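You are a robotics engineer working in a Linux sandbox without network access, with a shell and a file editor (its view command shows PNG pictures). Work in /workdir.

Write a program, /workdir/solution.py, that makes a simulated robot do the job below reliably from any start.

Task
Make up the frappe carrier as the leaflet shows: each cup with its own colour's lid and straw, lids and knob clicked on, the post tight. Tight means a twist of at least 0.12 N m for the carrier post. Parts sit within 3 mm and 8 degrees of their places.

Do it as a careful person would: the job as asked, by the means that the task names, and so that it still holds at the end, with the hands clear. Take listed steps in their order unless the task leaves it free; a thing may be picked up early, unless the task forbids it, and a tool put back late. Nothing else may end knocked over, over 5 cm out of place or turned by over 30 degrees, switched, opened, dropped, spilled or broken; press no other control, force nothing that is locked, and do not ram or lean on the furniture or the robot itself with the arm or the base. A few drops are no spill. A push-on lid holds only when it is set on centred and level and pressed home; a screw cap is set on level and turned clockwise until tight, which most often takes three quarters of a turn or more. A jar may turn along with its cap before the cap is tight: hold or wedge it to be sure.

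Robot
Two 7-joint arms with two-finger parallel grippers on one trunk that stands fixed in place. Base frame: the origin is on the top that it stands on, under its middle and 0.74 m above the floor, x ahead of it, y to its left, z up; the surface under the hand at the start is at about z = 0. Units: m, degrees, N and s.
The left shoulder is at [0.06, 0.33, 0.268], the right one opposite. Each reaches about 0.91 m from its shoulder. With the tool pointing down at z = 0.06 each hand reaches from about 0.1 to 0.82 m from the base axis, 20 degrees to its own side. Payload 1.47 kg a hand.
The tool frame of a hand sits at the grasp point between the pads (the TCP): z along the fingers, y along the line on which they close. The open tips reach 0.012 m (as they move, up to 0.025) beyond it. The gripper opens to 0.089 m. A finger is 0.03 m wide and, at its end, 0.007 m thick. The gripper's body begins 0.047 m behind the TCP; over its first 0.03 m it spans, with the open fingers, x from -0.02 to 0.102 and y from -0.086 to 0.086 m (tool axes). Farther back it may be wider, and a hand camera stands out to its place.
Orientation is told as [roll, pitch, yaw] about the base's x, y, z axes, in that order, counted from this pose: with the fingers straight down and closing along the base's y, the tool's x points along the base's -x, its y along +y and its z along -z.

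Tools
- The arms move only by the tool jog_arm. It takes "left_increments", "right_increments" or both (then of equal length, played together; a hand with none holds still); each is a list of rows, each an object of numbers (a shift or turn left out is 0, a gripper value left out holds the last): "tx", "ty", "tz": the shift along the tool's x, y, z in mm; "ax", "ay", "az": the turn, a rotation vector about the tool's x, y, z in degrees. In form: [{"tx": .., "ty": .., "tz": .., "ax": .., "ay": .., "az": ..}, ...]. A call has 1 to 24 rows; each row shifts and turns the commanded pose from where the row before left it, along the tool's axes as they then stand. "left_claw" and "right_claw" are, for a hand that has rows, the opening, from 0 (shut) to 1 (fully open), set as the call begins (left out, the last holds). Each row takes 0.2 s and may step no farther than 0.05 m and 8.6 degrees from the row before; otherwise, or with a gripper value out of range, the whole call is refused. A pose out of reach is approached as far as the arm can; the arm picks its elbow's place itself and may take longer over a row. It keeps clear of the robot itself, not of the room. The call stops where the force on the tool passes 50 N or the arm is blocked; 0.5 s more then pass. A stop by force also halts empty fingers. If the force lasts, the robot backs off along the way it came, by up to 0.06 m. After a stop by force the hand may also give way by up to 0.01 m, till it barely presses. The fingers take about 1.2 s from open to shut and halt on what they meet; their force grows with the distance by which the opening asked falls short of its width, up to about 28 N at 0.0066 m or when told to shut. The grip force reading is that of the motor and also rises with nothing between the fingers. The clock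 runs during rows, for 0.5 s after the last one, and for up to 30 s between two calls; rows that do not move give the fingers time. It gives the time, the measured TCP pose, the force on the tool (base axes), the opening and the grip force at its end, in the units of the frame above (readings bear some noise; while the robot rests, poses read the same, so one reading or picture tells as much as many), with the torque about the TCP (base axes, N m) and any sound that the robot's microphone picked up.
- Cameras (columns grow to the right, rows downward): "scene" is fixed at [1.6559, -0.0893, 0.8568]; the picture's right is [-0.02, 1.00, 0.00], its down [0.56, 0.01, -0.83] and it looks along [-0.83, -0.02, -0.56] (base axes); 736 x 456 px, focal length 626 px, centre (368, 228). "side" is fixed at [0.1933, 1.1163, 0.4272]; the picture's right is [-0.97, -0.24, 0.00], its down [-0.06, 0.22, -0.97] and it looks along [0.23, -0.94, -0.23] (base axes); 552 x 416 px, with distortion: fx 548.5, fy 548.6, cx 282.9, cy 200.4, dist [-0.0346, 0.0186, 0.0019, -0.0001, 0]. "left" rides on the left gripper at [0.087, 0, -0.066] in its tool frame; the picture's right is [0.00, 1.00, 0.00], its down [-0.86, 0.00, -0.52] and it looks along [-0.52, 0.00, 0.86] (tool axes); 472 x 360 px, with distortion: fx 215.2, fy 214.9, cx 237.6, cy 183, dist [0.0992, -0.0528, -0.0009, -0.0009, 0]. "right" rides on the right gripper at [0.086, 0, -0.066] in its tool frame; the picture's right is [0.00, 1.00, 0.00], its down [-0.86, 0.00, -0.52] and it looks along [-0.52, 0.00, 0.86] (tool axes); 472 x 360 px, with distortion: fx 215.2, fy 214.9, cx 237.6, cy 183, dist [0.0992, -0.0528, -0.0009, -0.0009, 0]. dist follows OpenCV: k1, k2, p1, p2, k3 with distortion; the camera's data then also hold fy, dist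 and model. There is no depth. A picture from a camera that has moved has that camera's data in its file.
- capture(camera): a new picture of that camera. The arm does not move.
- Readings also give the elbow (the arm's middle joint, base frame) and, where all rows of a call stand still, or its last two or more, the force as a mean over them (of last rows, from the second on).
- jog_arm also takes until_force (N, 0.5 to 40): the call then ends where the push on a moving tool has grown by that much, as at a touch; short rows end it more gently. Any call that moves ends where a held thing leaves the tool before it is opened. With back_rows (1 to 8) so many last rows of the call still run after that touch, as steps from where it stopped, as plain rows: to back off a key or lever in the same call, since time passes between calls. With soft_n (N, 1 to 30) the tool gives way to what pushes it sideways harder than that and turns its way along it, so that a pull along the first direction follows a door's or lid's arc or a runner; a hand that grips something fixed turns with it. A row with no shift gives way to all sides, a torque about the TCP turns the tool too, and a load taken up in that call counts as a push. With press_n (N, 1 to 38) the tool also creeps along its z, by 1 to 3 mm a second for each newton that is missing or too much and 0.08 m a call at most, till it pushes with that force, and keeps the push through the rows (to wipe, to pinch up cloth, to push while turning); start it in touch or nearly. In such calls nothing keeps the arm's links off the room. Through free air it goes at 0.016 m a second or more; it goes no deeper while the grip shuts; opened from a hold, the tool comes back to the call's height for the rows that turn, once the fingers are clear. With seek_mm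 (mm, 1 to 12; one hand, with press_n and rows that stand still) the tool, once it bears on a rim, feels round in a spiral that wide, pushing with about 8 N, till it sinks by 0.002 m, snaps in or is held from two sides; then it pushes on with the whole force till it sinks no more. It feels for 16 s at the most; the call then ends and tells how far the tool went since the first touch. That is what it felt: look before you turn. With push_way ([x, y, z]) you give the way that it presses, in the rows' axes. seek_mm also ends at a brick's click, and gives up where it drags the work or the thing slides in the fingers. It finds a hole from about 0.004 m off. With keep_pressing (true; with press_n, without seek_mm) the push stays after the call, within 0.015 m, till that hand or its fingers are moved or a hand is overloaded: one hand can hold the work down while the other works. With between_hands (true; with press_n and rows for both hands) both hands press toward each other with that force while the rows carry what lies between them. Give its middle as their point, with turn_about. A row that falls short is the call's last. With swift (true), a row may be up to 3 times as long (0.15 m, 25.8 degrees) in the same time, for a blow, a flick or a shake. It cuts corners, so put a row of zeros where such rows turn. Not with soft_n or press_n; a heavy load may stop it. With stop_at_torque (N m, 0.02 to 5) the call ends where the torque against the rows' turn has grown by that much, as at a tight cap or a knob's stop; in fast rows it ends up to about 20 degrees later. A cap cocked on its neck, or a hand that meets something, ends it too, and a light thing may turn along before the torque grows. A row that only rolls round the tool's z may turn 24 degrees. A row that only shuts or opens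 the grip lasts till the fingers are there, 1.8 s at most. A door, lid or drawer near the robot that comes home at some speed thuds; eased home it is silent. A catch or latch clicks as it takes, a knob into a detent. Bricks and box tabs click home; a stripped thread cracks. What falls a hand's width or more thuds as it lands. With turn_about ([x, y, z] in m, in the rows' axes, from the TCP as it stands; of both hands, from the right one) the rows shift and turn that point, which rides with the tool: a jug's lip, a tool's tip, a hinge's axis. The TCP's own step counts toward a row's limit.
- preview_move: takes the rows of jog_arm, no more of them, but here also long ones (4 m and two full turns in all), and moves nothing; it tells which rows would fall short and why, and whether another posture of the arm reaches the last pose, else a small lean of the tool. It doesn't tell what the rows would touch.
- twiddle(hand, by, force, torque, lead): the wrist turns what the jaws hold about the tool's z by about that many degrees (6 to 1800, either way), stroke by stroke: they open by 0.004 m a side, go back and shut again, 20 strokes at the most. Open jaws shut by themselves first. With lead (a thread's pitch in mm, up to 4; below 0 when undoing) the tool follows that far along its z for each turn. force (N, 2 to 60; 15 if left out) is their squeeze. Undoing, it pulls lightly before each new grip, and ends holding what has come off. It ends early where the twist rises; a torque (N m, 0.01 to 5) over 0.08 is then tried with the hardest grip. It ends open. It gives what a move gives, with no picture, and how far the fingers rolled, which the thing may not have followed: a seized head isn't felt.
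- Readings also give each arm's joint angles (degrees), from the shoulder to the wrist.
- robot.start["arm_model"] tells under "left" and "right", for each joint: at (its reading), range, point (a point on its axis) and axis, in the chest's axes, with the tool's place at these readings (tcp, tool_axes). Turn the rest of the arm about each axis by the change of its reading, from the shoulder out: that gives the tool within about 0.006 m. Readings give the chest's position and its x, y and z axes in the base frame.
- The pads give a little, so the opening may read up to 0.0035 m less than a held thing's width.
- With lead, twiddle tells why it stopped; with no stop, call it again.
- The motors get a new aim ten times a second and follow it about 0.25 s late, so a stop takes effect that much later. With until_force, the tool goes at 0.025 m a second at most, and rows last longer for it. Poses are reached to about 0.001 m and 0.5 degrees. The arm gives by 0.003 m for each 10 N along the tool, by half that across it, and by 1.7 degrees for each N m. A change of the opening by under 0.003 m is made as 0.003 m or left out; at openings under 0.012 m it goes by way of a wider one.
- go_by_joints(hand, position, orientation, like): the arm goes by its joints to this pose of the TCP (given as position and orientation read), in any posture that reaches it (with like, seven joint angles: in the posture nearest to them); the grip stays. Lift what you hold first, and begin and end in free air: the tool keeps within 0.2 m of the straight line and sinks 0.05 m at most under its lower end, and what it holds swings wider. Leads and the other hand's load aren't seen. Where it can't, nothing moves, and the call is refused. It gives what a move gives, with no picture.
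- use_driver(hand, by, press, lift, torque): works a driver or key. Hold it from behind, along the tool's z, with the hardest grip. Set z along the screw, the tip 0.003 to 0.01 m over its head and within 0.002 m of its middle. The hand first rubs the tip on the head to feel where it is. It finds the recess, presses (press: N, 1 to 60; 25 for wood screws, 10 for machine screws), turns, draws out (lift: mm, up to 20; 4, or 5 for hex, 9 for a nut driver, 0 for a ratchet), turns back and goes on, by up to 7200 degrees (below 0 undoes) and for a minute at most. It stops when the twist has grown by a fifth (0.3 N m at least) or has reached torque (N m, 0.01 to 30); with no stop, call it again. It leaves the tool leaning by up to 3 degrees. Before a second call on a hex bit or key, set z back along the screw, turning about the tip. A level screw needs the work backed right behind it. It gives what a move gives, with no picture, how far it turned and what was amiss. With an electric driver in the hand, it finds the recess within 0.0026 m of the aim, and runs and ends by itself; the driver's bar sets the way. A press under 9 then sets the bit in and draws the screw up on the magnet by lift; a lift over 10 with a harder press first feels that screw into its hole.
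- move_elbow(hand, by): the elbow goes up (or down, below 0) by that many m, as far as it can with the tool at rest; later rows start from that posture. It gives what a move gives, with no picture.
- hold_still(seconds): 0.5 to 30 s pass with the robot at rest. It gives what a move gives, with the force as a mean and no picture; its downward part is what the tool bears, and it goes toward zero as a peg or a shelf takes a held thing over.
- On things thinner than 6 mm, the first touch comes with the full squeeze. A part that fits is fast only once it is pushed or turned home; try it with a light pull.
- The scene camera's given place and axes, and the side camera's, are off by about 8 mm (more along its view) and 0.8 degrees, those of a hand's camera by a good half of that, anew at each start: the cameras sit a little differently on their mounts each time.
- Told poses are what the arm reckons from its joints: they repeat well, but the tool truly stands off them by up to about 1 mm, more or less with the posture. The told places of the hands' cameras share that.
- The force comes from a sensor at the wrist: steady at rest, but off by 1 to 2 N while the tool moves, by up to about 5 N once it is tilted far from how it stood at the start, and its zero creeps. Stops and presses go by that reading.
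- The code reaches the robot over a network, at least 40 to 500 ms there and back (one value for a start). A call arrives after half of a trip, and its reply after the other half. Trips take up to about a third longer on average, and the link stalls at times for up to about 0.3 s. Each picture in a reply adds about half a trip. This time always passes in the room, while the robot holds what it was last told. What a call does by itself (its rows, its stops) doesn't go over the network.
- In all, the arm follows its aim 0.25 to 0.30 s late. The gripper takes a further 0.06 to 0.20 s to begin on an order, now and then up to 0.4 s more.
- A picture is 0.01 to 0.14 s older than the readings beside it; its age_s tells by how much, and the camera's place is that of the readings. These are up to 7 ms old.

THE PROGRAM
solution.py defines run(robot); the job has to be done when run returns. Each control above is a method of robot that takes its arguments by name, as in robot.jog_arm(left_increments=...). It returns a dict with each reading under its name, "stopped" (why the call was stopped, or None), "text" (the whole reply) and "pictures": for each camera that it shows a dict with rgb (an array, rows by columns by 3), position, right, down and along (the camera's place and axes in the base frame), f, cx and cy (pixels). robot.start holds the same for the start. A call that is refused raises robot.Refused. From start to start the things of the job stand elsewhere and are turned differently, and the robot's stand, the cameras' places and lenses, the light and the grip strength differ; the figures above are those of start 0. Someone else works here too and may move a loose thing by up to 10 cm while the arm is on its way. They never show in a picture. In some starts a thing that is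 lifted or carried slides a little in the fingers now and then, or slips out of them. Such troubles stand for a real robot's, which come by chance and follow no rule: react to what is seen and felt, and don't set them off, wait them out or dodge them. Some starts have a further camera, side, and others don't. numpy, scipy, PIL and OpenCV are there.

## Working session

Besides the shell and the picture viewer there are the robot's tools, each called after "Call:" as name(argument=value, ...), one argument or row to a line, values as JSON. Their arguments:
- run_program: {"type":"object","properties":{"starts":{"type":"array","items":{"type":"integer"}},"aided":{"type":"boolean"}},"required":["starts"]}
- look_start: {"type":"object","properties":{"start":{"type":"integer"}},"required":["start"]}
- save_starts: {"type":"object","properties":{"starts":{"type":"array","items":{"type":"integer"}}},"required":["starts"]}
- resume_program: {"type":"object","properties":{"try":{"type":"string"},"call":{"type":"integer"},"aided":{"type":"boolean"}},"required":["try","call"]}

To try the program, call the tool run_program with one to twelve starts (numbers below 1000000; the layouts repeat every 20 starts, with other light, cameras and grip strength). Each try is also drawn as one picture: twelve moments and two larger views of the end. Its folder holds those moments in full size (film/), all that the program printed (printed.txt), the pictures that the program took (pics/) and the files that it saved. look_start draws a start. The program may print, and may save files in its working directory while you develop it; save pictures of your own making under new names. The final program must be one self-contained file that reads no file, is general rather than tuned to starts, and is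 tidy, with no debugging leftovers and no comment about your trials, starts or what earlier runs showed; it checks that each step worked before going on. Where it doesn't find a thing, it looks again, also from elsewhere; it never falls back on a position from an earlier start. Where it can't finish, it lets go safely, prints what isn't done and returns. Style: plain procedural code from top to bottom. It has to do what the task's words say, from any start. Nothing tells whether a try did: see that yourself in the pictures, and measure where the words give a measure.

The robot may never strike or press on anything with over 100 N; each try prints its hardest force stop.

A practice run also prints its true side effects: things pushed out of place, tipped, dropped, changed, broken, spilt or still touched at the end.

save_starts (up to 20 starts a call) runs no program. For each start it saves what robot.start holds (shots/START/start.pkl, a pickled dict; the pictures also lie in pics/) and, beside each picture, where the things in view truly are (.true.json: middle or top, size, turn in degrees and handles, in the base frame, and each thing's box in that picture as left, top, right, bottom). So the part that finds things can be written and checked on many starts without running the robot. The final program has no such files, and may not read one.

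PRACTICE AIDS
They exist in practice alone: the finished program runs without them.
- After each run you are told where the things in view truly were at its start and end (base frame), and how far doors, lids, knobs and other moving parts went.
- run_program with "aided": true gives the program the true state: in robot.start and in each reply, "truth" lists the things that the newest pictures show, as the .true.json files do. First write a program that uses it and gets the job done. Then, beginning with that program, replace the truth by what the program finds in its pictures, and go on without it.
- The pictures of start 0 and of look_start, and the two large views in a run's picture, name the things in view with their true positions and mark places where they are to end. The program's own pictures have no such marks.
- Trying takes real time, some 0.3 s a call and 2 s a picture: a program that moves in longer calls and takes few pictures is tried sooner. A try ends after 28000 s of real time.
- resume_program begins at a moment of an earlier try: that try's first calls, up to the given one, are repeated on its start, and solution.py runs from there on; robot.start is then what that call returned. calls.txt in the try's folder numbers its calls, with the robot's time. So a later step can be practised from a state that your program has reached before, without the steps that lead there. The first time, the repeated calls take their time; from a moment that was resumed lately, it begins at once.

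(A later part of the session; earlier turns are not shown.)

```bash
cd /workdir; cat src/d_look.py
```

```text
# ---------------------------------------------------------------- looking

FLAT_PLAY = (0.02, 0.02, 1e-5, 1e-5, 1e-5, 0.1)


def look(name=None):
    name = name or state['hand']
    picture = state['robot'].capture(camera=name)['pictures'][name]
    view = make_view(name, picture, tool_pose() if name == state['hand'] else None, reading('finger_gap'))
    state['count'] = view['number'] = state['count'] + 1
    if load():
        view['load'] = slices(load())
    elif name == state['hand']:
        state['views'] = state['views'][-13:] + [view]
    return view


def views_of(thing):
    """The pictures taken since the thing last moved."""
    return [view for view in state['views'] if view['number'] > thing['moved']]


def camera_seat():
    """The place of the hand's camera and the way that it looks, in tool axes."""
    start, hand = state['robot'].start, state['hand']
    turn = Rotation.from_euler('xyz', start[hand + '_orientation'], degrees=True).as_matrix() * [-1, 1, -1]
    picture = start['pictures'][hand]
    return np.subtract(picture['position'], start[hand + '_position']) @ turn, picture['along'] @ turn


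def sight_line(point):
    """The direction from the hand's camera to a point."""
    place, turn = tool_pose()
    return unit(point - place - turn @ camera_seat()[0])


def look_at(point, distance, earlier=(), lowest=0.0, tries=3):
    """Takes a picture of a point, from as different a side as it can from those of the earlier pictures."""
    untwist()
    (eye, along), maps = camera_seat(), obstacles()
    leans = np.radians([-30, -15, 0, 15, 0, 15])
    feet = eye + along * distance * np.array([1, 1, 1, 1, 1.3, 1.3])[:, None]
    places, turns = tool_poses(point, UP, feet, -np.column_stack([np.sin(leans), 0 * leans, np.cos(leans)]))
    places[:, 2] = np.maximum(places[:, 2], lowest)
    costs = pose_costs(places - 0.02 * UP, turns, FULL_GAP, {margin: maps[max(margin, 20)] for margin in maps})
    sights = places + turns @ eye - point
    costs += 0.5 * np.linalg.norm(places - reading('position'), axis=1)
    costs += 3 * np.linalg.norm(sights, axis=1) + 2 * (unit(sights)[:, 2] < 0.7)
    costs += 0.7 * (headroom(maps[2], point + sights[:, None] * np.linspace(0.06 / distance, 1, 40)[:, None]) < 0)
    for view in earlier:
        costs += 2 * np.exp(-np.sum((unit(sights) - unit(view['eye'] - point)) ** 2, 1) / 0.25)
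    if not np.isfinite(costs.min()):
        raise RuntimeError('there is no place to look from')
    try:
        travel(places[np.argmin(costs)], turns[np.argmin(costs)], FULL_GAP)
    except RuntimeError:
        if not tries:
            raise
        return look_at(point, distance, earlier, lowest, tries - 1)
    return look()


def look_from_sides(point, distance, count=3, lowest=0.0):
    """Up to so many pictures of a point, each from another side."""
    views = []
    try:
        while len(views) < count:
            views.append(look_at(point, distance, views, lowest))
    except RuntimeError as trouble:
        print(f'Only {len(views)} of {count} pictures were taken: {trouble}')
    return views


def table_spots(step, margin):
    """Spots on the mat, between it and the robot, and within a margin round that."""
    spots = spots_round(things['mat']['p'], 0.8, step)
    spots = spots[(on_top(spots) > -margin) | (inside('mat', spots) > -0.13) & (on_top(spots) > -2 * margin)]
    for x, y, radius, _ in STAND + [(*shoulder(hand)[:2], 0.06, 0) for hand in OTHER]:
        spots = spots[np.linalg.norm(spots - [x, y], axis=1) > radius + 0.015]
    return spots


def adopt(thing, found, views):
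    """Takes over a pose that a search gave, and sharpens it."""
    thing['score'], thing['p'], thing['a'] = found
    fit(thing, views, (0.004, 0.004, 0.001) + (0.1 if tilt(thing['a']) > 1 else 1e-4,) * 3, pivot=middle(thing))
    straws = [things[colour + ' straw'] for colour in COLOURS]
    if thing['kind'] == 'straw' and all(s['p'] is not None and tilt(s['a']) < 10 and not s['placed'] for s in straws):
        feet = np.array([straw['p'] for straw in straws]) * [1, 1, 0]
        if np.abs(feet - feet.mean(0)).max() < 0.07:
            things['rack'].update(p=feet.mean(0), a=np.linalg.svd(feet - feet.mean(0))[2][0])


def find_carrier():
    """Finds the carrier from afar, then from close by, and with it how the cameras sit."""
    carrier = things['carrier']
    for attempt in range(4):
        scene = look('scene')
        score, p, a = search(carrier, [scene], np.tile(spots_round(np.array([0.45, 0.0]), 0.5, 0.01), (12, 1)))
        far = p if score > 0.4 else np.array([0.45, 0.25 * (attempt - 1.5), 0])
        views = [look_at(far, 0.4, lowest=0.36)]
        score, p, a = search(carrier, views, np.tile(spots_round(far, 0.08 if score > 0.4 else 0.35, 0.008), (30, 1)))
        if score > 0.55:
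            carrier['p'], carrier['a'] = p, a
            state['mount']['scene'][:3] = np.clip((p - far) @ scene['axes'], -0.04, 0.04)
            return scene, views
    raise RuntimeError('the carrier is nowhere to be seen')


def find_flat(name, views, spots, axes):
    thing = things[name]
    tries = [search(thing, views, spots, axes=axes())]
    while max(found[0] for found in tries) < 0.45 and len(tries) < 4:
        tries.append(search(thing, views, spots, axes=axes()))
    thing['score'], thing['p'], thing['a'] = max(tries, key=lambda found: found[0])
    fit(thing, views, FLAT_PLAY, (6, 4, 3, 2))


def calibrate(views):
    """Finds how the hand's camera sits on its mount, from four pictures of the carrier."""
    carrier = things['carrier']
    while len(views) < 4:
        views.append(look_at(carrier['p'], 0.3, views, lowest=0.23))
    fit(carrier, views, FLAT_PLAY, (10, 8, 6, 4, 3, 2, 2, 1.5), mount=True)
    if match(carrier, views)[0] < 0.6:
        raise RuntimeError('the pictures of the carrier do not agree')
    balance(views)


def survey():
    """Finds the carrier, the mat and the leaflet, and then the parts."""
    scene, views = find_carrier()
    carrier, mat = things['carrier'], things['mat']
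    fit(carrier, [scene], (1e-5,) * 6, (6, 4, 3, 2), mount=True)
    find_flat('mat', [scene] + views, spots_round(carrier['p'], 0.1, 0.003), lambda: carrier['a'])
    balance([scene])
    spots = np.tile(spots_round(carrier['p'], 0.6, 0.015), (8, 1))
    away = np.arctan2(*(spots - carrier['p'][:2]).T[::-1])
    find_flat('leaflet', [scene] + views, spots, lambda: level(away - np.pi / 2 + random.uniform(-1.1, 1.1, len(spots))))
    calibrate(views)
    look_round()
    for flat, centre in ((mat, carrier['p']), (things['leaflet'], things['leaflet']['p'])):
        find_flat(flat['name'], [scene] + state['views'], spots_round(centre, 0.1, 0.004), lambda: flat['a'])
        fit(flat, state['views'], FLAT_PLAY, (8, 6, 4, 3, 2))
    balance(state['views'])
    find_parts()


def find_parts():
    """Finds all the parts in the pictures taken so far, and gives each milk pot its well."""
    loose = [thing for thing in things.values() if thing['kind'] in SHAPES]
    spots = table_spots(0.004, 0.04)
    for thing in loose:
        found = search(thing, state['views'], spots[inside('mat', spots) > -0.03])
        if found[0] > 0.38:
            adopt(thing, found, state['views'])
    for thing in loose:
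        if thing['p'] is None or match(thing, state['views'])[0] < 0.6:
            found = find(thing, state['views'], spots)
            if found[0] > 0.38:
                adopt(thing, found, state['views'])
    if things['post']['p'] is not None:  # The pin that it stands on stays there.
        state['fixtures'].append((*things['post']['p'][:2], 0.006, 0.022))
    pots = [thing for thing in parts() if thing['kind'] == 'pot']
    wells = min(itertools.permutations(POT_WELLS), key=lambda wells: sum(
        np.linalg.norm(pot['p'] - on_carrier(*well, 0)) for pot, well in zip(pots, wells)))
    for pot, well in zip(pots + [thing for thing in loose if thing['kind'] == 'pot' and thing['p'] is None], wells):
        pot['well'] = well


def look_round(count=3):
    """Takes pictures of both ends of the mat."""
    mat = things['mat']
    for end in sorted((mat['p'] + 0.28 * mat['a'], mat['p'] - 0.28 * mat['a']), key=lambda end: end[1]):
        look_from_sides(end, 0.34, count, 0.23)


def turn_right_way(thing, views, last):
    """A post or straw that lies looks much the same from both ends; in doubt, it fell away from where its foot was."""
    shifts = np.arange(-0.014, 0.0145, 0.001)[:, None] * thing['a']
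    feet = thing['p'] + np.vstack([shifts, shifts + (0.075 + size(thing)[1] / 2) * thing['a']])
    axes = np.repeat([thing['a'], -thing['a']], len(shifts), 0)
    scores = rate(thing, feet, axes, views, [cover(view, thing) for view in views], 300)[0]
    nearer = np.repeat([1, -1], len(shifts)) * np.sign((middle(thing) - last)[:2] @ thing['a'][:2])
    best = np.argmax(scores + nearer * (0.1 if thing['kind'] == 'straw' else 0.004))
    thing['p'], thing['a'] = feet[best], axes[best]


def doubtful(thing, least):
    """Whether a part needs a closer look: it matches poorly, leans or stands on an edge, and hasn't had one yet."""
    rim = thing['p'] + 0.4 * size(thing)[0] * level(np.arange(8) * np.pi / 4)
    uneven = np.ptp(height_at(relief(thing), rim[None])) > 0
    return thing['studied'] <= thing['moved'] and (thing['score'] < least or tilt(thing['a']) > 1 or uneven)


def study(thing):
    """Measures a part from close by and from three sides; tells whether it is there."""
    views = look_from_sides(middle(thing), 0.2)
    if not views:
        return False
    found = find(thing, views, spots_round(middle(thing), 0.03, 0.003), 1)
    adopt(thing, (0, thing['p'], thing['a']), views)
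    thing['score'] = match(thing, views)[0]
    if found[0] > thing['score'] - 0.04:
        adopt(thing, found, views)
    if thing['kind'] in ('post', 'straw') and tilt(thing['a']) > 45:
        turn_right_way(thing, views, thing.get('last', thing['p']))
    thing['studied'] = state['count']
    return thing['score'] > 0.45


def seek(thing):
    """Looks for a part that isn't where it was: first round its last place, then over the whole table."""
    near, thing['moved'], spots = thing['p'] is not None, state['count'], table_spots(0.004, 0.1)
    if near:
        thing['last'] = thing['p']
    for attempt in range(0 if near else 2, 4):
        thing['p'] = None
        if attempt == 0:
            look_from_sides(np.r_[thing['last'][:2], 0.03], 0.3, lowest=0.2)
        if attempt == 2:
            for point in (things['mat']['p'], (things['mat']['p'] + shoulder() * [1, 1, 0]) / 2):
                look_from_sides(point, 0.4, 1, 0.25)
            look_round(2)
        where = spots[np.linalg.norm(spots - thing['last'][:2], axis=1) < 0.2] if attempt < 2 else spots
        if not len(where) or not views_of(thing):
            continue
        review(views_of(thing))
        found = find(thing, views_of(thing), where, 1)
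        if found[0] > (0.45, 0.38, 0.38, 0.3)[attempt]:
            adopt(thing, found, views_of(thing))
            if study(thing):
                return
            spots = spots[np.linalg.norm(spots - middle(thing)[:2], axis=1) > 0.025]
    thing['p'] = None
    raise RuntimeError(f"the {thing['name']} is nowhere to be seen")


def has_moved(thing, views, radius, least):
    """Searches round a part, and follows it if it plainly lies otherwise than was thought."""
    score = match(thing, views)[0]
    found = find(thing, views, spots_round(middle(thing), radius, 0.003), len(views) > 1)
    otherwise = np.linalg.norm(found[1] - thing['p']) > 0.012 or found[2] @ thing['a'] < 0.98
    if otherwise and found[0] > max(least, score + 0.1):
        thing['moved'], thing['placed'] = views[0]['number'] - 1, False
        adopt(thing, found, views)
        return True
    return False


def review(views, target=None):
    """Follows other parts that these pictures show to have moved; one picture serves only for loose, standing ones."""
    several = len(views) > 1
    if several:
        measure_carrier(views)
    for thing in parts():
        near = any(np.linalg.norm(middle(thing) - view['eye']) < 0.45 for view in views)
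        if near and thing is not target and (not thing['placed'] or several and not is_fast(thing)):
            score, sight = match(thing, views)
            if sight > 0.7 and score < 0.22:
                if not has_moved(thing, views, 0.13, 0.58) and several and sight > 1.5 and score < 0.12:
                    thing.update(score=0, moved=state['count'], placed=False)
            elif sight > 1.2 and score < 0.75 * PLAIN[thing['kind']] and thing['placed']:
                has_moved(thing, views, 0.015, 0.5)


def locate(thing):
    """Measures a loose part from the hand's pose above it; tells whether the hand is still in place to take it."""
    view, (p, a) = look(), (thing['p'], thing['a'])
    review([view], thing)
    fit(thing, [view], (0.004, 0.004, 1e-4, 1e-4, 1e-4, 1e-4), (6, 4, 2))
    thing['score'] = match(thing, [view])[0]
    if thing['score'] > 0.4 and np.linalg.norm(thing['p'] - p) < 0.008:
        fit(thing, [view], (0.003, 0.003, 3e-4) + (0.01 if tilt(a) > 1 else 1e-4,) * 3, pivot=middle(thing))
        return not doubtful(thing, 0.62)
    thing['p'], thing['a'] = p, a
    found = search(thing, [view], spots_round(middle(thing), 0.13, 0.003))
    if found[0] > 0.55 and np.linalg.norm(found[1] - p) > 0.006:
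        thing['moved'] = view['number'] - 1
        adopt(thing, found, [view])
    elif thing['faint'] and thing['studied'] > thing['moved']:
        return True
    else:  # It may just show badly from here.
        thing['faint'] = study(thing) and np.linalg.norm(thing['p'] - p) < 0.005
        if thing['score'] <= 0.45:
            seek(thing)
    return False


def ends_at(straw, view, hidden, feet, axes):
    """From 0 to 1, how plainly the straw's colour reaches just as far as these feet."""
    sight = unit(view['eye'] - feet)
    across = np.cross(np.cross(axes, sight), axes)
    step = 0.0028 * axes / np.maximum(np.linalg.norm(across, axis=1, keepdims=True), 0.2)
    pixels = project(view, (feet + size(straw)[0] * unit(across))[:, None] + step[:, None] * np.array([[1], [2], [-1], [-2]]))
    own = has_paint(view, pixels, straw['colour'])
    return np.where(sample(hidden, pixels, 9).max(1) > feet[:, 2], 0.5, own[:, :2].mean(1) * (1 - own[:, 2:].mean(1)))


def measure_grip(thing, view, lifted=True):
    """Measures how the part sits between the fingers, allowing for a slide or a swivel; tells how well that fits."""
    place, turn = view['tool']
    pivot, hidden = place + turn[:, 2] * (finger_reach(thing['width']) - 0.008), cover(view, thing)
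    across = unit(np.cross(turn[:, 1], UP))
    slides = np.array([0.003 * across, 0.008 * np.cross(turn[:, 1], across)])
    hangs = lifted and abs((middle(thing) - pivot) @ across) < 0.012  # Then its weight makes it slide rather than swivel.
    unlikely = (0.06, 0.03 if lifted else 0.06, 0.08 if hangs else 0.05)
    play = 0.05 if thing['kind'] == 'straw' else 0.2  # A straw's swivel shows only at its foot.
    slips = np.outer(np.maximum(0, np.arange(-6, 4.2 * lifted, 0.1)), [0, 1, 0])
    for spread, count in ((1, 3000), (0.35, 900), (0.12, 450)):
        noise = random.normal(size=(count, 3)) * spread * random.choice([0, 0.5, 1, 1.4], (count, 3))
        slips = np.vstack([slips, np.resize(slips, (count, 3)) + noise])
        swivel = turned(play * slips[:, 2:] * turn[:, 1])
        feet, axes = pivot + swivel @ (thing['p'] - pivot) + slips[:, :2] @ slides, swivel @ thing['a']
        scores, sight = rate(thing, feet, axes, [view], [hidden], 120)
        if thing['kind'] == 'straw':
            scores *= 0.6 + 0.4 * ends_at(thing, view, hidden, feet, axes)
        best = np.argsort(np.abs(slips) ** 0.7 @ unlikely - scores * sight / (sight + 0.05))[:6]
        slips = slips[best]
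    thing['p'], thing['a'] = feet[best[0]], axes[best[0]]
    fit(thing, [view], (0.001, 0.0005, 0.001, 0.01, play / 10, 0.01), axes=turn, pivot=pivot)
    thing['held'], view['load'] = ((thing['p'] - place) @ turn, thing['a'] @ turn), slices(thing)
    return match(thing, [view])[0]


def measure_carrier(views):
    """Brings the carrier's pose up to date, and with it that of the parts on it."""
    carrier = things['carrier']
    placed = [(thing, (thing['p'] - carrier['p']) @ frame(carrier)) for thing in parts() if thing['placed']]

    def take_along():
        for thing, local in placed:
            thing['p'] = on_carrier(*local)

    before = carrier['p'], carrier['a']
    fit(carrier, views, (0.002, 0.002, 1e-5, 1e-5, 1e-5, 0.01), (4, 2, 1.5))
    take_along()
    score, sight = match(carrier, views)
    if score < 0.45 and sight > 0.1:
        spots = np.tile(spots_round(before[0], 0.12, 0.004), (4, 1))
        found = search(carrier, views, spots, axes=unit(before[1] + random.normal(size=(len(spots), 3)) * [0.2, 0.2, 0]))
        carrier['p'], carrier['a'] = found[1:] if found[0] > max(0.45, score + 0.1) else before
        take_along()
        fit(carrier, views, (0.002, 0.002, 1e-5, 1e-5, 1e-5, 0.01))
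        take_along()
```

```bash
cd /workdir; sed -n 1,290p src/e_job.py
```

```text
# ---------------------------------------------------------------- taking and putting

def seat_of(thing):
    """The part that this one is set on; None if that is the carrier."""
    below = {'knob': 'post', 'lid': thing['colour'] + ' cup', 'straw': thing['colour'] + ' lid'}
    return things[below[thing['kind']]] if thing['kind'] in below else None


def goal(thing):
    """Where the part's foot belongs, and how far above that it begins to go in."""
    kind, below = thing['kind'], seat_of(thing)
    if kind == 'post':
        return on_carrier(0, 0, SLABS['carrier'][2]), 0.011
    if kind == 'knob':
        return below['p'] + 0.15 * below['a'], 0.012
    if kind == 'lid':
        return below['p'] + (size(below)[1] - LID_OVERLAP) * below['a'], LID_OVERLAP
    if kind == 'straw':
        top = below['p'] + size(below)[1] * below['a']
        return np.r_[top[:2], WELL_FLOOR + FLOOR], top[2] - WELL_FLOOR - FLOOR
    well = thing['well'] if kind == 'pot' else {**CUP_WELLS, **TIN_WELLS}[thing['colour']]
    return on_carrier(*well, WELL_FLOOR), SLABS['carrier'][2] - WELL_FLOOR


def proper_holds(kind):
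    """Holds square across a part: its foot and axis in tool axes, its width, a cost, and whether it can go in so."""
    leans = [sign * lean for lean in (0, 10, 20, 30, 45, 60, 75, 90, 110, 120, 135, 150, 165, 180) for sign in (1, -1)][1:-1]
    for (rank, (height, width, depth)), lean in itertools.product(enumerate(GRIPS[kind]), leans):
        axis = -np.array([np.sin(np.radians(lean)), 0, np.cos(np.radians(lean))])
        fitting = rank < 2 and abs(lean) <= LEANS[kind]
        for aside in (0, 0.008, -0.008) if rank < 2 or abs(lean) > 90 else (0,):
            cost = abs(lean) / 100 * fitting + 0.25 * rank + 0.3 * (aside != 0) + 3 * (kind == 'post' and (lean, aside) != (0, 0))
            yield [aside, 0, finger_reach(width) - depth] - height * axis, axis, width, cost, fitting


def makeshift_holds(kind):
    """The same for shallow holds, holds askew and holds from end to end, which only get a part out of a tight spot."""
    slants = [(skew, lean) for skew in (0, 20, -20) for lean in range(0, 360, 20)]
    slants += [(skew, lean) for skew in (70, -70) for lean in range(0, 360, 90)] + [(90, 0), (-90, 0)]
    for (skew, lean), aside, depth in itertools.product(np.radians(slants), (0, 0.008, -0.008), (0.006, 0.002)):
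        axis = np.array([np.cos(skew) * np.sin(lean), np.sin(skew), np.cos(skew) * np.cos(lean)])
        foot = [aside, 0, -depth] - axis * SHAPES[kind][-1, 1] / 2
        points = (foot + rings(piece_rims(kind, 0.004), axis, 24)).reshape(-1, 3)
        sides = np.percentile(points[(np.abs(points[:, 0]) < 0.015) & (points[:, 2] < 0.001), 1], [0, 100])
        width = np.ceil(np.ptp(sides) / 0.002) * 0.002
        if width < FULL_GAP - 0.007:
            cost = MAKESHIFT + abs(np.sin(2 * skew)) + 30 * abs(aside) - 200 * (depth - 0.006)
            yield foot + [0, -sides.mean(), finger_reach(width)], axis, width, cost, False


@functools.lru_cache(None)
def holds(kind):
    """All holds that leave room for the part in the hand: foot, axis, width, opening, cost and whether it can go in so."""
    ways, (radii, heights) = [], SHAPES[kind][1:-1].T
    for foot, axis, width, cost, fitting in itertools.chain(proper_holds(kind), makeshift_holds(kind)):
        points = np.vstack(hand_points(round(width, 3))) - foot
        along = points @ axis
        thickness = np.interp(along - 0.001 * (cost < MAKESHIFT), heights, radii, -1, -1)
        if np.min(np.linalg.norm(points - along[:, None] * axis, axis=1) - thickness) > -0.0015:
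            ways.append((foot, axis, width, min(width + 0.014, FULL_GAP), cost, fitting))
            ways.append((foot, axis, width, width + 0.007, cost + 1, fitting))
    return [np.array(column) for column in zip(*ways)]


def hold_costs(thing, p, a, maps, wanted=True):
    """For each way to hold the part at this pose: the cost of the best tool pose, and that pose."""
    feet, axes, _, gaps, _, _ = holds(thing['kind'])
    places, turns = tool_poses(p, a, feet, axes)
    costs = np.full(len(places), np.inf)
    for gap in np.unique(gaps[np.broadcast_to(wanted, len(gaps))]):
        chosen = np.repeat(wanted & (gaps == gap), 24)
        costs[chosen] = pose_costs(places[chosen], turns[chosen], gap, maps)
    best = np.arange(len(feet)) * 24 + costs.reshape(-1, 24).argmin(1)
    return costs[best], places[best], turns[best]


def free_spots(thing, maps):
    """A few level, open spots within easy reach where the part can be set down, the best first."""
    spots = table_spots(0.02, 0)
    near, far = (spots[:, None] + radius * level(np.arange(12) * np.pi / 6)[:, :2] for radius in (0.05, 0.09))
    floor = height_map(thing)
    costs = np.linalg.norm(spots - thing['p'][:2], axis=1) + 4 * np.clip(0.12 - on_top(spots), 0, 1)
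    costs += 0.4 * (height_at(maps[48], near).max(1) > 0.009) + 0.4 * np.mean(height_at(maps[48], far) > 0.009, 1)
    costs += 0.3 * (np.ptp(height_at(floor, far), axis=1) > 0) * (size(thing)[1] > 0.09)
    for hand in {state['hand'], 'right'}:
        costs += 4 * np.clip(np.abs(np.linalg.norm(spots - shoulder(hand)[:2], axis=1) - 0.47) - 0.12, 0, 1)
    costs[(height_at(maps[48], spots[None])[0] > 0.009) | (np.ptp(height_at(floor, near), axis=1) > 0)] = np.inf
    chosen = []
    while np.isfinite(costs.min()) and len(chosen) < 3:
        chosen.append(spots[np.argmin(costs)])
        costs[np.linalg.norm(spots - chosen[-1], axis=1) < 0.09] = np.inf
    return chosen


def leaning(degrees, headings):
    return np.cos(np.radians(degrees)) * UP + np.sin(np.radians(degrees)) * level(headings)


def resting_poses(thing, maps):
    """How the part can be left at the free spots: its foot and axis as it is let go, and the tilt that it settles at."""
    spots, floor, stops = free_spots(thing, maps), relief(thing), []
    for (lean, settled), spot in itertools.product(RELEASES[thing['kind']], spots):
        toward_arm = np.arctan2(*(shoulder()[:2] - spot)[::-1])
        axes = leaning(lean, toward_arm + np.radians([0, 60, -60, 120, -120, 180] if lean % 180 else [0]))
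        flat = np.full_like(floor, height_at(floor, spot[None, None])[0, 0])
        feet, hemmed_in = (rest(thing, np.tile(spot, (len(axes), 1)), axes, heights) for heights in (flat, maps[20]))
        stops += [(feet[i], axes[i], settled) for i in np.flatnonzero(hemmed_in[:, 2] < feet[:, 2] + 0.001)]
    return stops


def plan(thing):
    """How to take a part: the tool's pose, the part's width, the opening, and where to leave it if it can't go straight in.

    Only the right hand puts a part in, and only the one that is due; else it is just moved. None if there is no way.
    """
    maps, final = obstacles(thing), state['hand'] == 'right' and thing is state['due']
    _, _, widths, gaps, own, fitting = holds(thing['kind'])
    for wanted in (fitting & (gaps > widths + 0.01), own < MAKESHIFT):
        onward = own + (hold_costs(thing, goal(thing)[0], UP, maps, fitting & wanted)[0] if final else np.inf)
        here, places, turns = hold_costs(thing, thing['p'], thing['a'], maps, wanted)
        if np.isfinite((here + onward).min()):
            break
    if np.isinf(here.min()):  # The hand and the arm have to make do with less room.
        here, places, turns = hold_costs(thing, thing['p'], thing['a'], {**maps, 8: maps[4], 48: maps[48] - 0.02})
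    stops, known, remaining = [None] * len(own), {}, {}
    indirect = np.isfinite(here.min()) and np.isinf((here + onward).min())
    for n, stop in 3 * list(enumerate(resting_poses(thing, maps))) if indirect else []:  # Each round allows for one more stop.
        if n not in known:
            known[n] = hold_costs(thing, *stop[:2], maps, (own < MAKESHIFT) | np.isfinite(here))[0]
        rest_of_way = remaining.get(stop[2], np.inf)
        if abs(tilt(stop[1]) - stop[2]) < 1:
            rest_of_way = (known[n] + onward).min() if final else 0
            remaining[stop[2]] = min(remaining.get(stop[2], np.inf), rest_of_way)
        for i in np.flatnonzero(own + known[n] + rest_of_way < onward):
            onward[i], stops[i] = own[i] + known[n][i] + rest_of_way, stop
        if np.isfinite((here + onward).min()):
            break
    best = np.argmin(here + onward)
    return (places[best], turns[best], widths[best], gaps[best], stops[best]) if np.isfinite((here + onward)[best]) else None


def plan_with(hand, thing):
    working, state['hand'] = state['hand'], hand
    way = plan(thing)
    state['hand'] = working
    return way


def change_to(hand):
    """Parks the working hand and brings in the other one."""
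    if hand != state['hand']:
        go_ready()
        park()
        state['hand'] = hand
        go_by_joints(*ready_pose())
    if not state['mount'][hand].any():
        calibrate([])


def in_the_way(thing):
    """A part that can be moved and that keeps the right hand from this one or from its place; None if there is none.

    If that part is in its place, it has to be put back before this one is due again.
    """
    def distance(other):
        return min(np.linalg.norm((middle(other) - point)[:2]) for point in (middle(thing), goal(thing)[0])[:2 - other['placed']])

    loose = [other for other in parts()
             if other is not thing and not is_fast(other) and (other['kind'] != 'straw' or tilt(other['a']) > 10)]
    for other in sorted(sorted(loose, key=distance)[:4], key=lambda other: other['placed']):
        p, other['p'] = other['p'], None
        state['due'] = None if other['placed'] else thing
        helps = plan_with('right', thing)
        other['p'] = p
        if helps and plan_with('right', other):
            return other
    return None


def choose_hand(thing):
    """Changes over to a hand that can take the part, the right one if it can, and returns its plan; None if neither can."""
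    for hand in ('right', 'left'):
        way = plan_with(hand, thing)
        if way:
            change_to(hand)
            return way
    return None


def hover(thing):
    """Brings the open hand over a part that it has in sight; returns where to grip it, and where to set it down first."""
    for attempt in range(6):
        if thing['p'] is None or doubtful(thing, 0.62 if attempt else 0.5) and not study(thing):
            seek(thing)
        way = choose_hand(thing)
        if not way:
            other = thing is state['due'] and in_the_way(thing)
            if not other:
                seek(thing)
                raise RuntimeError(f"there is no way to take the {thing['name']}")
            set_down(other, take(other))
            continue
        place, turn, thing['width'], thing['gap'], stop = way
        untwist()
        travel(place + sidestep(turn) + 0.06 * UP, turn, thing['gap'])
        before = thing['p'], thing['a']
        if locate(thing):
            twist = turned(np.cross(before[1], thing['a']))
            return thing['p'] + twist @ (place - before[0]), twist @ turn, stop
    raise RuntimeError(f"the {thing['name']} can't be made out")


def grip(thing, place, turn):
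    """Comes down on a part and shuts the fingers; tells what went wrong, if anything did."""
    follow([(place + sidestep(turn) + 0.055 * UP, turn)])
    follow([(place + share * (sidestep(turn) + 0.025 * UP), turn) for share in (1, 0.48)], step=0.005, until_force=5)
    if reading('position')[2] < place[2] + 0.016:
        follow([(place, turn)], step=0.003, until_force=5)
    if reading('position')[2] > place[2] + 0.003:
        return f"the fingers met something on their way to the {thing['name']}"
    set_gap(0)
    if not 0.5 * thing['width'] < reading('finger_gap') + 0.001 < thing['width'] + 0.005:
        return f"the fingers did not close on the {thing['name']}"
    planned, now = (np.array([thing['p'] - p, thing['a']]) @ axes for p, axes in ((place, turn), tool_pose()))
    foot, axis = np.where([0, 1, 0], planned, now)  # The fingers centre it.
    thing['held'] = foot, unit(axis)
    if thing['kind'] != 'straw' and measure_grip(thing, look(), lifted=False) < 0.3:  # The pads would shade a straw's end.
        thing['held'] = None
        return f"what the fingers held doesn't look like the {thing['name']}"
    return None


def ease_out(thing):
    """Shifts the gripped part out from under the rims of what stands beside it, which it would catch on its way up."""
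    shifts, points = spots_round(np.zeros(2), 0.012, 0.002), slices(thing).reshape(-1, 3)
    caught = height_at(obstacles()[4], points[:, :2] + shifts[:, None]) > points[:, 2] + 0.035
    shift = shifts[np.argmin(caught.sum(1) + 100 * np.linalg.norm(shifts, axis=1))]
    if np.linalg.norm(shift) > 0.001:
        place, turn = tool_pose()
        follow([(place + np.r_[shift, 0.003], turn)], step=0.002, until_force=3)


def take(thing):
    """Grips a part and lifts it off; returns where it has to be set down first, if anywhere."""
    place, turn, stop = hover(thing)
    thing.update(moved=state['count'], placed=False, faint=False)
    trouble = grip(thing, place, turn)
    if trouble:
        thing.update(score=0, moved=state['count'])
        state['barred'].append((state['hand'], place, turn, 0.7))
        let_go(thing)
        raise RuntimeError(trouble)
    if thing['kind'] in ('post', 'straw') and tilt(thing['a']) < 20:
        expect(rise(0.04, step=0.008))
    else:
        ease_out(load())
    return stop


def aim(thing, p, a):
    """The tool's pose, nearest to its present one, that puts the held part's foot at p and its axis along a."""
    turn = tool_pose()[1]
    axis = np.cross(turn @ thing['held'][1], a)
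    turn = turned(unit(axis) * np.arcsin(min(1, np.linalg.norm(axis)))) @ turn
    return p - turn @ thing['held'][0], turn


def carry(thing, p, a, height):
    """Takes the held part to this height over a pose, with the hand turned so that it can come down; False if it can't."""
    places, turns = tool_poses(p, a, *(np.array([value]) for value in thing['held']))
    costs = pose_costs(places + 0.003 * UP, turns, thing['gap'], obstacles())
    costs += 0.05 * (1 - turns[:, :, 0] @ tool_pose()[1][:, 0])
    if np.isfinite(costs.min()):
        place, turn = places[np.argmin(costs)] + height * UP, turns[np.argmin(costs)]
        if np.linalg.norm(place - reading('position')) > 0.012 or np.trace(turn.T @ tool_pose()[1]) < 2.99:
            travel(place + 0.025 * UP, turn)
        if follow([(place, turn)], step=0.005, until_force=5):  # It hangs lower than was thought.
            expect(rise(0.012, step=0.004))
    return np.isfinite(costs.min())


def let_go(thing):
    """Opens the fingers and takes the hand up from the part."""
    load()
    thing['held'], thing['moved'] = None, state['count']
    set_gap(thing['gap'])
    place, turn = tool_pose()
    expect(follow([(place + sidestep(turn) + height * UP, turn) for height in (0.025, 0.06)], step=0.0125))
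```

```bash
cd /workdir; sed -n 291,551p src/e_job.py
```

```text
def lay_flat(lid):
    """Swings a lid that stands on its rim down about that point, so that it swivels between the pads."""
    (place, turn), pivot = tool_pose(), load()['p'] + GRIPS['lid'][2][0] * lid['a']
    edge, hinge = lid['p'] + rings(SHAPES['lid'], lid['a'])[1, 0], unit(np.cross(lid['a'], UP))
    poses = []
    for share in np.linspace(0.05, 1, 16):
        arm = turned(hinge * np.radians(tilt(lid['a']) - 25) * share) @ (pivot - edge)
        back = turned(-0.4 * share * swing(turn, place)[:3])
        poses.append((edge + arm + back @ (place - pivot) - 0.0015 * UP, back @ turn))
    follow(poses, until_force=22)


def set_down(thing, stop=None):
    """Leaves the held part at a free spot; a little above it if the fingers reach lower than the part."""
    for short, (p, a, settled) in itertools.product((0, 0.015), ([stop] if stop else []) + resting_poses(thing, obstacles())):
        if carry(thing, p + short * UP, a, 0.025):
            measure_grip(thing, look())
            follow([aim(thing, p + (short + 0.012) * UP, a)], step=0.005, until_force=4)
            follow([aim(thing, p - 0.005 * UP, a)], step=0.0015, until_force=2.5)
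            if tilt(a) > settled + 60:
                lay_flat(thing)
            let_go(thing)
            axis = leaning(settled, np.arctan2(a[1], a[0]))
            thing.update(p=rest(thing, middle(thing)[None, :2], axis[None], relief(thing))[0], a=axis, last=p)
            return
    raise RuntimeError(f"there is no free spot for the {thing['name']}")


def line_up(thing):
    """Brings the held part right over its seat, going by pictures of both; False if the grip doesn't allow it."""
    clear = {'lid': 0.035, 'knob': 0.035, 'straw': 0.085}.get(thing['kind'], 0.014)
    for _ in range(5):
        p, depth = goal(thing)
        if tilt(-thing['held'][1]) > LEANS[thing['kind']] or not carry(thing, p, UP, depth + clear):
            return False
        if thing['kind'] == 'straw':  # Its foot would not show against the lid.
            follow([aim(thing, thing['p'] + 0.018 * unit(sight_line(thing['p']) * [1, 1, 0]), UP)], step=0.006, until_force=4)
        view, expected = look(), thing['p']
        held = measure_grip(thing, view)
        measure_carrier([view])
        if seat_of(thing):
            fit(seat_of(thing), [view], (0.0015, 0.0015, 1e-4, 1e-4, 1e-4, 1e-4))
        change = np.linalg.norm(goal(thing)[0] - p) + np.linalg.norm(thing['p'] - expected)
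        if held > 0.3 and change < 0.005 and tilt(thing['a']) < 4:
            return True
    return False


def feel_for_seat(thing):
    """Dips the held part where its seat most likely is, until it goes in; returns that place, or None.

    Each touch rules out the places near it, and on a chamfer its height tells how far off the seat is.
    """
    (p, depth), (play, chamfer), side = goal(thing), SEATS[thing['kind']], tool_pose()[1][:, 1]
    grid = np.mgrid[-0.008:0.008:65j, -0.008:0.008:65j].transpose(1, 2, 0)
    seats = p + grid @ [np.cross(side, UP), side]
    belief, levels, above = (1 + np.sum((grid / (0.0016, 0.0009)) ** 2, 2)) ** -2, [], depth
    for _ in range(14):
        fits = 0.02 + np.exp(-0.5 * len(levels) * np.var(levels, 0) / 0.0003 ** 2) if levels else 1
        spot = seats.reshape(-1, 3)[np.argmax(cv2.GaussianBlur(belief * fits, (0, 0), play / 0.0004))]
        for height, step in ((0.008, 0.005), (0.003, 0.002)):
            follow([aim(thing, spot + (max(above, depth) + height) * UP, UP)], step=step, until_force=4)
        follow([aim(thing, spot + (depth - 0.008) * UP, UP)], step=0.0012, until_force=3)
        above = load()['p'][2] - p[2]
        if above < depth + (0.004 if thing['kind'] == 'lid' else -0.004):
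            return spot
        if above > depth + 0.012:
            break
        if not chamfer and not levels:  # The foot lies nearer or farther on the line of sight than was thought.
            sight = sight_line(thing['p'])
            seats = seats + (above - depth) * sight * [1, 1, 0] / min(sight[2], -0.5)
        misses = np.linalg.norm((seats - thing['p'])[..., :2], axis=2)
        belief = belief * (1 - 0.98 * np.exp(-(misses / play) ** 4))
        levels.append(above - np.minimum(misses, play + chamfer) * (chamfer > 0))
    return None


def lower(thing):
    """Lets the held part down into its seat; tells whether it went far enough."""
    spot = feel_for_seat(thing)
    if spot is None:
        return False
    if thing['kind'] != 'straw' or not follow([aim(thing, spot + 0.008 * UP, UP)], step=0.005, until_force=4):
        follow([aim(thing, spot - 0.004 * UP, UP)], step=0.0012, until_force=3)
    return load()['p'][2] - spot[2] < {'lid': 0.012, 'straw': 0.06}.get(thing['kind'], 0.007)


def press():
    """Pushes down, harder each time, until a click is heard; tells whether one was."""
    for force in (13, 20, 28, 36):
        if not state['clicked']:
            rise(-0.006 - 0.0006 * force, step=0.0012, until_force=force)
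    rise(min(0.012, max(0, reading('contact_force')[2]) * 0.0003), step=0.003)
    return state['clicked']


def press_knob(knob):
    """Pushes the knob home with the shut fingers: it takes more than the pads can hold it against."""
    turn = upright_tool(swing(*tool_pose()[::-1])[3])
    touch = knob['p'] + (size(knob)[1] + finger_reach(0)) * UP
    expect(follow([(touch + 0.03 * UP, turn)], step=0.01, claw=0))
    set_gap(0)
    follow([(touch - 0.005 * UP, turn)], step=0.002, until_force=3)
    home = press()
    expect(rise(0.06, step=0.012, claw=knob['gap']))
    return home


def tighten(post):
    """Screws the held post down until the wrist feels it tight; the fingers end open."""
    load()
    post['held'] = None
    for turn in (1000, 120, 120, 120, 120, 120, 120):
        if 'torque asked' in str(call('twiddle', hand=state['hand'], by=turn, lead=1.25, torque=0.17)['stopped']):
            return True
    return False


def measure_seat(thing, views):
    """Measures a part that was let go at its goal; tells how well it fits there."""
    measure_carrier(views[-1:])
    p = goal(thing)[0]
    thing['p'], thing['a'] = p, UP
    fit(thing, views, (0.003, 0.003, 0.001, 0.01, 0.01, 0.01), (4, 3, 2, 1.5))
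    if np.linalg.norm(thing['p'] - p) > 0.004 or tilt(thing['a']) > 5 or thing['kind'] in ('post', 'knob'):
        thing['p'], thing['a'] = p, UP
    return match(thing, views)[0]


def sits(thing):
    """Looks whether a part stands in its place; where a picture leaves a doubt, from more sides."""
    views, thing['placed'] = [look()], True
    while measure_seat(thing, views) < PLAIN[thing['kind']]:
        if len(views) == 3:
            thing.update(score=match(thing, views)[0], placed=False)
            return not has_moved(thing, views, 0.12, 0.45) and thing['score'] > 0.6 * PLAIN[thing['kind']]
        views.append(look_at(middle(thing), 0.22, views))
    return True


def put_in(thing):
    """Puts the held part in its place and makes it fast; False if it has to be gripped anew first."""
    kind = thing['kind']
    for _ in range(3):
        if not line_up(thing):
            return False
        state['clicked'] = False
        if lower(thing) and (kind != 'lid' or press()):
            break
        print(f"The {thing['name']} did not go in; trying again.")
        expect(rise(goal(thing)[1] + 0.01, step=0.008))
    else:
        return False
    foot, axis = thing['held']
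    in_line = tilt(-axis) < 4 and np.linalg.norm(np.cross(foot, axis)) < 0.004
    fast = kind == 'lid' or kind == 'post' and in_line and tighten(thing)
    let_go(thing)
    if fast or kind == 'knob' and press_knob(thing):
        thing['placed'] = True
        measure_seat(thing, [look()])
    elif kind not in ('post', 'knob'):
        thing['placed'] = sits(thing)
    return True


def recover():
    """After a mishap: frees the hand, keeping a part that it still holds, and looks for one that fell."""
    thing = load()
    call('hold_still', seconds=1)
    if not thing:
        set_gap(reading('finger_gap') + 0.012)
        rise(np.clip(0.25 - reading('position')[2], 0.01, 0.07), step=0.012)
    elif reading('finger_gap') > 0.4 * thing['width']:
        rise(0.04, step=0.01)
    else:
        thing['held'], thing['moved'] = None, state['count']
        over_seat = thing is state['due'] and np.linalg.norm((thing['p'] - goal(thing)[0])[:2]) < 0.012
        rise(0.05, step=0.02, claw=thing['gap'])
        seated = over_seat and sits(thing)
        thing['placed'] = seated and thing['kind'] not in FASTENED
        if not seated:
            seek(thing)


def give_up():
    """Leaves a part that the hand still holds at a free spot, or else on what is below it."""
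    thing = load()
    try:
        if thing:
            set_down(thing)
    except TROUBLES:
        if load():
            rise(-reading('position')[2], step=0.005, until_force=3)
            let_go(thing)


def bring(thing):
    """Brings one part to its place, by way of free spots where the grip has to change."""
    mishap = False
    for _ in range(14):
        state['due'] = thing
        try:
            if mishap:
                mishap = False
                recover()
            else:
                stop = None if load() else take(thing)
                if stop or load() is not thing or state['hand'] == 'left':
                    set_down(load(), stop)
                elif not put_in(thing):
                    set_down(thing)
                    look_over()
        except TROUBLES as trouble:
            print(f"{thing['name']}: {trouble}")
            mishap = True
        if thing['placed'] or not mishap and next_part()['kind'] != thing['kind']:
            break
    give_up()


def next_part():
    """The part whose turn it is: of the first kind that isn't done, the one tried least. None if all are in place."""
    waiting = [thing for kind in SHAPES for thing in things.values() if thing['kind'] == kind and not thing['placed']]
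    return min((thing for thing in waiting if thing['kind'] == waiting[0]['kind']), key=lambda thing: thing['tries'], default=None)


def look_over():
    """Looks from three sides whether all that was put in is still in place; what was fastened can't be mended."""
    views = look_from_sides(on_carrier(0, 0, 0.06), 0.3, lowest=0.25)
    review(views)
    for thing in filter(is_fast, parts()):
        score, sight = match(thing, views)
        if sight > 1.5 and score < 0.1:
            thing.update(placed=False, tries=TRIES)


def run(robot):
    state.update(robot=robot, reply=robot.start, count=0, views=[], barred=[], fixtures=list(STAND), clicked=False,
                 mount={name: np.zeros(6) for name in ('left', 'right', 'scene')},
                 white={name: np.array([133.0, 122.0, 110.0]) for name in ('left', 'right', 'scene')})
    list_things()
    try:
        for state['hand'] in ('right', 'left'):
            rise(max(0, 0.4 - reading('position')[2]))
        park()
        state['hand'] = 'right'
        go_by_joints(*ready_pose())
        survey()
        while next_part() and next_part()['tries'] < TRIES:
            thing = next_part()
            thing['tries'] += 1
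            bring(thing)
            if not next_part():
                look_over()
        travel(*ready_pose())
    except TROUBLES as trouble:
        print(f'Stopping: {trouble}')
    missing = [thing['name'] for thing in things.values() if thing['kind'] in SHAPES and not thing['placed']]
    print('Not done: ' + ', '.join(missing) if missing else 'All parts are in place.')
```

```bash
cd /workdir; sed -n 36,70p runs/018_start108/calls.txt; cat runs/018_start108/printed.txt | head -50; ls runs/018_start108/pics | head -40; cat tmp/sh.py; cat wrap.py; cat mk.py
```

```text
36 137.7 s jog_arm
37 140.5 s jog_arm
38 142.5 s jog_arm
39 144.3 s jog_arm
40 144.7 s capture
41 147.6 s jog_arm
42 150.8 s jog_arm
43 154.1 s jog_arm
44 156.2 s jog_arm
45 156.6 s capture
46 160.3 s jog_arm
47 161.9 s jog_arm
48 164.1 s jog_arm
49 164.5 s capture
50 166.7 s jog_arm
51 168.3 s jog_arm
52 171.1 s jog_arm
53 173.3 s jog_arm
54 194.1 s twiddle
55 196.6 s twiddle
56 199.1 s twiddle
57 201.6 s twiddle
58 204.1 s twiddle
59 206.6 s twiddle
60 209.1 s twiddle
61 211.1 s jog_arm
62 213.2 s jog_arm
63 217.3 s jog_arm
64 217.8 s capture
65 223.4 s jog_arm
66 223.8 s capture
67 227.9 s jog_arm
68 228.3 s capture
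69 233.7 s jog_arm
70 234.2 s capture
post: the fingers did not close on the post
post: the fingers did not close on the post
post: the fingers met something on their way to the post
post: the fingers did not close on the post
post: the fingers did not close on the post
post: the fingers did not close on the post
post: the fingers did not close on the post
post: the fingers did not close on the post
post: the fingers did not close on the post
post: the fingers did not close on the post
Only 0 of 3 pictures were taken: the arm was stopped: it fell short
Only 0 of 3 pictures were taken: the arm was stopped: it fell short
Only 0 of 1 pictures were taken: the arm was stopped: it fell short
Only 0 of 1 pictures were taken: the arm was stopped: it fell short
Only 0 of 2 pictures were taken: the arm was stopped: it fell short
Only 0 of 2 pictures were taken: the arm was stopped: it fell short
post: the post is nowhere to be seen
Only 0 of 3 pictures were taken: there is no place to look from
post: the post is nowhere to be seen
yellow cup: what the fingers held doesn't look like the yellow cup
All parts are in place.
000_left.json
000_left.png
000_right.json
000_right.png
000_scene.json
000_scene.png
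000_side.json
000_side.png
006_scene.json
006_scene.png
009_right.json
009_right.png
013_right.json
013_right.png
017_right.json
017_right.png
022_right.json
022_right.png
025_right.json
025_right.png
029_right.json
029_right.png
032_right.json
032_right.png
035_right.json
035_right.png
039_right.json
039_right.png
043_right.json
043_right.png
048_right.json
048_right.png
054_right.json
054_right.png
061_right.json
061_right.png
065_right.json
065_right.png
084_right.json
084_right.png
# sh.py run n1 n2 ... : sheet of raw pictures
from dev import *
run=sys.argv[1]; ims=[]
for n in map(int,sys.argv[2:]):
    im=pic_of(run,n)['rgb'][:,:,::-1].copy(); im=cv2.resize(im,(708,540),interpolation=cv2.INTER_CUBIC); cv2.putText(im,str(n),(5,20),0,0.7,(0,255,255),2); ims.append(im)
while len(ims)%2: ims.append(ims[0]*0)
cv2.imwrite('/workdir/tmp/o.png',np.vstack([np.hstack(ims[i:i+2]) for i in range(0,len(ims),2)]))
# dev wrapper: runs the built program with logging (not part of the final program)
import os
os.environ['OMP_NUM_THREADS']=os.environ['OPENBLAS_NUM_THREADS']='1'
import copy,sys,time,pickle,traceback,types,builtins
sys.path.insert(0,'/workdir')
import numpy as np, cv2
cv2.setNumThreads(1)
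import dev
def make(src):
    M=types.ModuleType('main'); open('built.py','w').write(src); exec(compile(src,'built.py','exec'),M.__dict__); return M
def run_logged(robot,src,entry=None,drop=0,MOST=1,CAP=2500):
    rng=np.random.default_rng()
    M=make(src); TX=open('texts.txt','w',buffering=1); SN=[]; M.log=lambda *a: log(*a); F=open('log.txt','w',buffering=1); D={'depth':0,'truth':[],'n':0,'t0':time.time(),'view':None}
    def log(*a): print(f"{D['n']:4d} {M.state.get('reply',{}).get('clock',0):6.1f}"+' '*D['depth'],*a,file=F)
    def short(x):
        if isinstance(x,dict): return x.get('name') or 'v%s'%x.get('number')
        if isinstance(x,np.ndarray): return str(x.round(4).tolist()) if x.size<=3 else '..'
        if isinstance(x,(tuple,list)): return '('+','.join(short(y) for y in x[:4])+')'
        if isinstance(x,(float,np.floating)): return '%.4f'%x
        return str(x)
    class R:
        start=robot.start; Refused=robot.Refused
        def __getattr__(s,name):
            def f(**k):
                h=M.state.get('hand'); rows=k.get(str(h)+'_increments') or []; t=M.load() if rows else None
                if t and len(rows)>=6 and 'until_force' not in k and D.get('in_travel') and t.get('injected',0)<MOST and rng.random()<(drop.get(t['kind'],drop['else']) if drop else 0):
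                    t['injected']=t.get('injected',0)+1; i=int(rng.integers(1,len(rows)-2))
                    robot.jog_arm(**{h+'_increments':rows[:i]})
                    robot.jog_arm(**{h+'_increments':rows[i:i+3],h+'_claw':min(1,(t['width']+0.012)/0.089)}); D['n']+=2
                    k={h+'_increments':[{}],h+'_claw':0}; log('INJECT',t['name'])
                try: r=getattr(robot,name)(**k)
                finally: D['n']+=1
                if name=='capture': D['truth']=r.get('truth',[]) or []; return r
                TX.write('%d %s\n'%(D['n'],' | '.join(l for l in r['text'].split('\n') if not l.startswith(('left_','right_','chest','clock')))))
                h=M.state['hand']; rows=k.get(h+'_increments')
                log('>',name,len(rows) if rows else '',{a:round(b,2) for a,b in k.items() if isinstance(b,(int,float))} or '',r[h+'_position'],r[h+'_orientation'],'gap',r[h+'_finger_gap'],'F',r[h+'_contact_force'],'q',[round(x) for x in r[h+'_joint angles']],r.get('heard') or '',('STOP '+r['stopped']) if r['stopped'] else '')
                return r
            return f
    def err(t):
        if t['p'] is None or t['kind'] not in M.SHAPES: return ''
        q=dev.true_for(M,t,D['truth']) if D['truth'] else None
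        o=f"p {t['p'].round(4)} tilt {M.tilt(t['a']):.1f}"
        if t.get('held'): o+=f" held {(t['held'][0]*1000).round(1)} {np.degrees(np.arctan2(-t['held'][1][0],-t['held'][1][2])):.1f}"
        return o+(f" ERR {((M.middle(t)-q['centre'])*1000).round(1)} true tilt {q['tilt']}" if q else '')
    def wrap(name,pic=False):
        g=getattr(M,name)
        def f(*a,**k):
            if name not in QUIET: log(name,*[short(x) for x in a[:2]])
            if pic or name=='look_at': pre=copy.deepcopy((M.things,M.state['mount'],M.state['white'],M.state['fixtures']))
            D['depth']+=1; t0=time.process_time()
            try: r=g(*a,**k)
            finally: D['depth']-=1
            t=a[0] if a and isinstance(a[0],dict) and 'kind' in a[0] else None; extra=''
            if name=='look': D['view']=r; D['vn']=D['n']; D['k']=D.get('k',0)+1; return r
            if pic and D['view'] is not None and D['view']['tool']:
                v=D['view']; c=t or M.things['carrier']
                if c['p'] is not None: extra='m %.2f/%.1f v%d'%(*M.match(c,[v]),v['number'])
                if name=='measure_carrier': extra+=f" c {c['p'][:2].round(4)} {np.degrees(np.arctan2(c['a'][1],c['a'][0])):.2f}"
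                SN.append(dict(what=name,name=c['name'],n=D['vn'],k=D['k'],number=v['number'],hand=v['hand'],tool=v['tool'],gap=v['gap'],pre=pre,truth=D['truth'])); pickle.dump(SN,open('snaps.pkl','wb'))
                cv2.imwrite('v%03d.jpg'%v['number'],dev.draw(M,v,M.things.values(),2),[1,88])
            log('=',name,short(r),t['name'] if t else '',err(t) if t else '',extra,'cpu %.1f'%(time.process_time()-t0) if time.process_time()-t0>2 else '')
            if name=='survey':
                log('mount',{h:(m*1000).round(1).tolist() for h,m in M.state['mount'].items()},M.state['white'])
                try: D['truth']=D['all']
                except KeyError: pass
                for x in M.things.values(): log('  ',x['name'],'%.2f'%x.get('score',0),err(x) or short((x['p'],x['a'])))
            if name in('survey','bring') or name=='plan' and r is None:
                keep={k:v for k,v in M.state.items() if k not in('robot','views','reply')}
                pickle.dump((M.things,keep),open('state_%d.pkl'%D['n'],'wb'))
                if name=='bring': log('CHECKPOINT',D['n'],t['name'])
            return r
        setattr(M,name,f)
    QUIET={'look','adopt','measure_grip','measure_carrier','plan','measure_seat','sits','locate','find'}
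    for n in 'survey seek take plan set_down line_up lower feel_for_seat press press_knob sits calibrate give_up tighten put_in recover bring adopt look look_at find look_over go_ready has_moved in_the_way grip'.split():
        if hasattr(M,n): wrap(n)
    for n in 'locate measure_grip measure_carrier measure_seat study'.split(): wrap(n,True)
    tr=M.travel
    def travel(*a,**k):
        D['in_travel']=1
        try: return tr(*a,**k)
        finally: D['in_travel']=0
    M.travel=travel
    br=M.bring; tk=M.take
    class Abort(Exception): pass
    def take(t):
        if drop and (M.state['reply']['clock']-D['t_part']>480 or D['noway']>=2): raise Abort
        try: return tk(t)
        except RuntimeError as e:
            D['noway']+='no way' in str(e) or 'nowhere' in str(e); raise
    M.take=take
    def bring(t):
        D['t_part']=M.state['reply']['clock']; D['noway']=0; below=M.seat_of(t)
        if drop and D['t_part']>CAP: raise RuntimeError('dev time cap')
        try:
            if not(below and below.get('failed')): br(t)
        except Abort: pass
        except Exception:
            log(traceback.format_exc()); builtins.print(traceback.format_exc()[-400:])
            M.give_up()
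        if not t['placed'] and drop:
            log('FAILED',t['name']); builtins.print('FAILED',t['name']); t['placed']=t['failed']=True
            if t['p'] is None: t['p'],t['a']=np.array([-0.2,0.7,0]),M.UP
    M.bring=bring
    if drop and drop.get('force'):
        names=['knob','milk pot 2','milk pot 4','sugar tin','coffee tin','red straw','red cup','blue lid']; pick=[rng.choice(names[:5]) if rng.random()<drop['force'] else None,rng.choice(names[1:]) if rng.random()<drop['force'] else None]
        ch=M.choose_hand
        def choose_hand(t):
            if t['name']==pick[0]:
                w=M.plan_with('left',t)
                if w: log('FORCE left'); M.change_to('left'); D['forced']=t; return w
            if t['name']==pick[1] and t is M.state['due']: pick[1]=None; log('FORCE aside'); return None
            return ch(t)
        M.choose_hand=choose_hand; sd=M.set_down
        def set_down(t,*a):
            if t['name']==pick[0]: pick[0]=None
            return sd(t,*a)
        M.set_down=set_down
    rv=M.review
    def review(views,target=None):
        rv(views,target)
        if len(views)>1: log('REVIEW',' '.join('%s %.2f/%.1f'%(t['name'].replace('milk ',''),*M.match(t,views)) for t in M.parts() if t['placed'] and not t.get('failed')))
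    M.review=review
    D['all']=robot.start.get('truth') or []
    def pr(*a):
        log('PRINT',*a)
        if not drop or 'slipped' not in a[0]: builtins.print(*a)
    M.print=pr
    try: (entry or (lambda M,r:M.run(r)))(M,R())
    except Exception: log(traceback.format_exc()); builtins.print(traceback.format_exc()[-600:])
    import resource; log('END cpu %.0f real %.0f rss %.0f'%(time.process_time(),time.time()-D['t0'],resource.getrusage(0).ru_maxrss/1000))
import sys; sys.path.insert(0,'/workdir')
import dev
src=dev.build(); compile(src,'x','exec')
if sys.argv[1:]==['final']: open('/workdir/solution.py','w').write(src)
else:
    extra='entry=None; drop=0\n'+(open(sys.argv[1]).read() if sys.argv[1:] else '')
    open('/workdir/solution.py','w').write("import sys\nsys.path.insert(0,'/workdir')\nimport wrap\nSRC="+repr(src)+"\n"+extra+"def run(robot):\n    wrap.run_logged(robot,SRC,entry,drop)\n")
```

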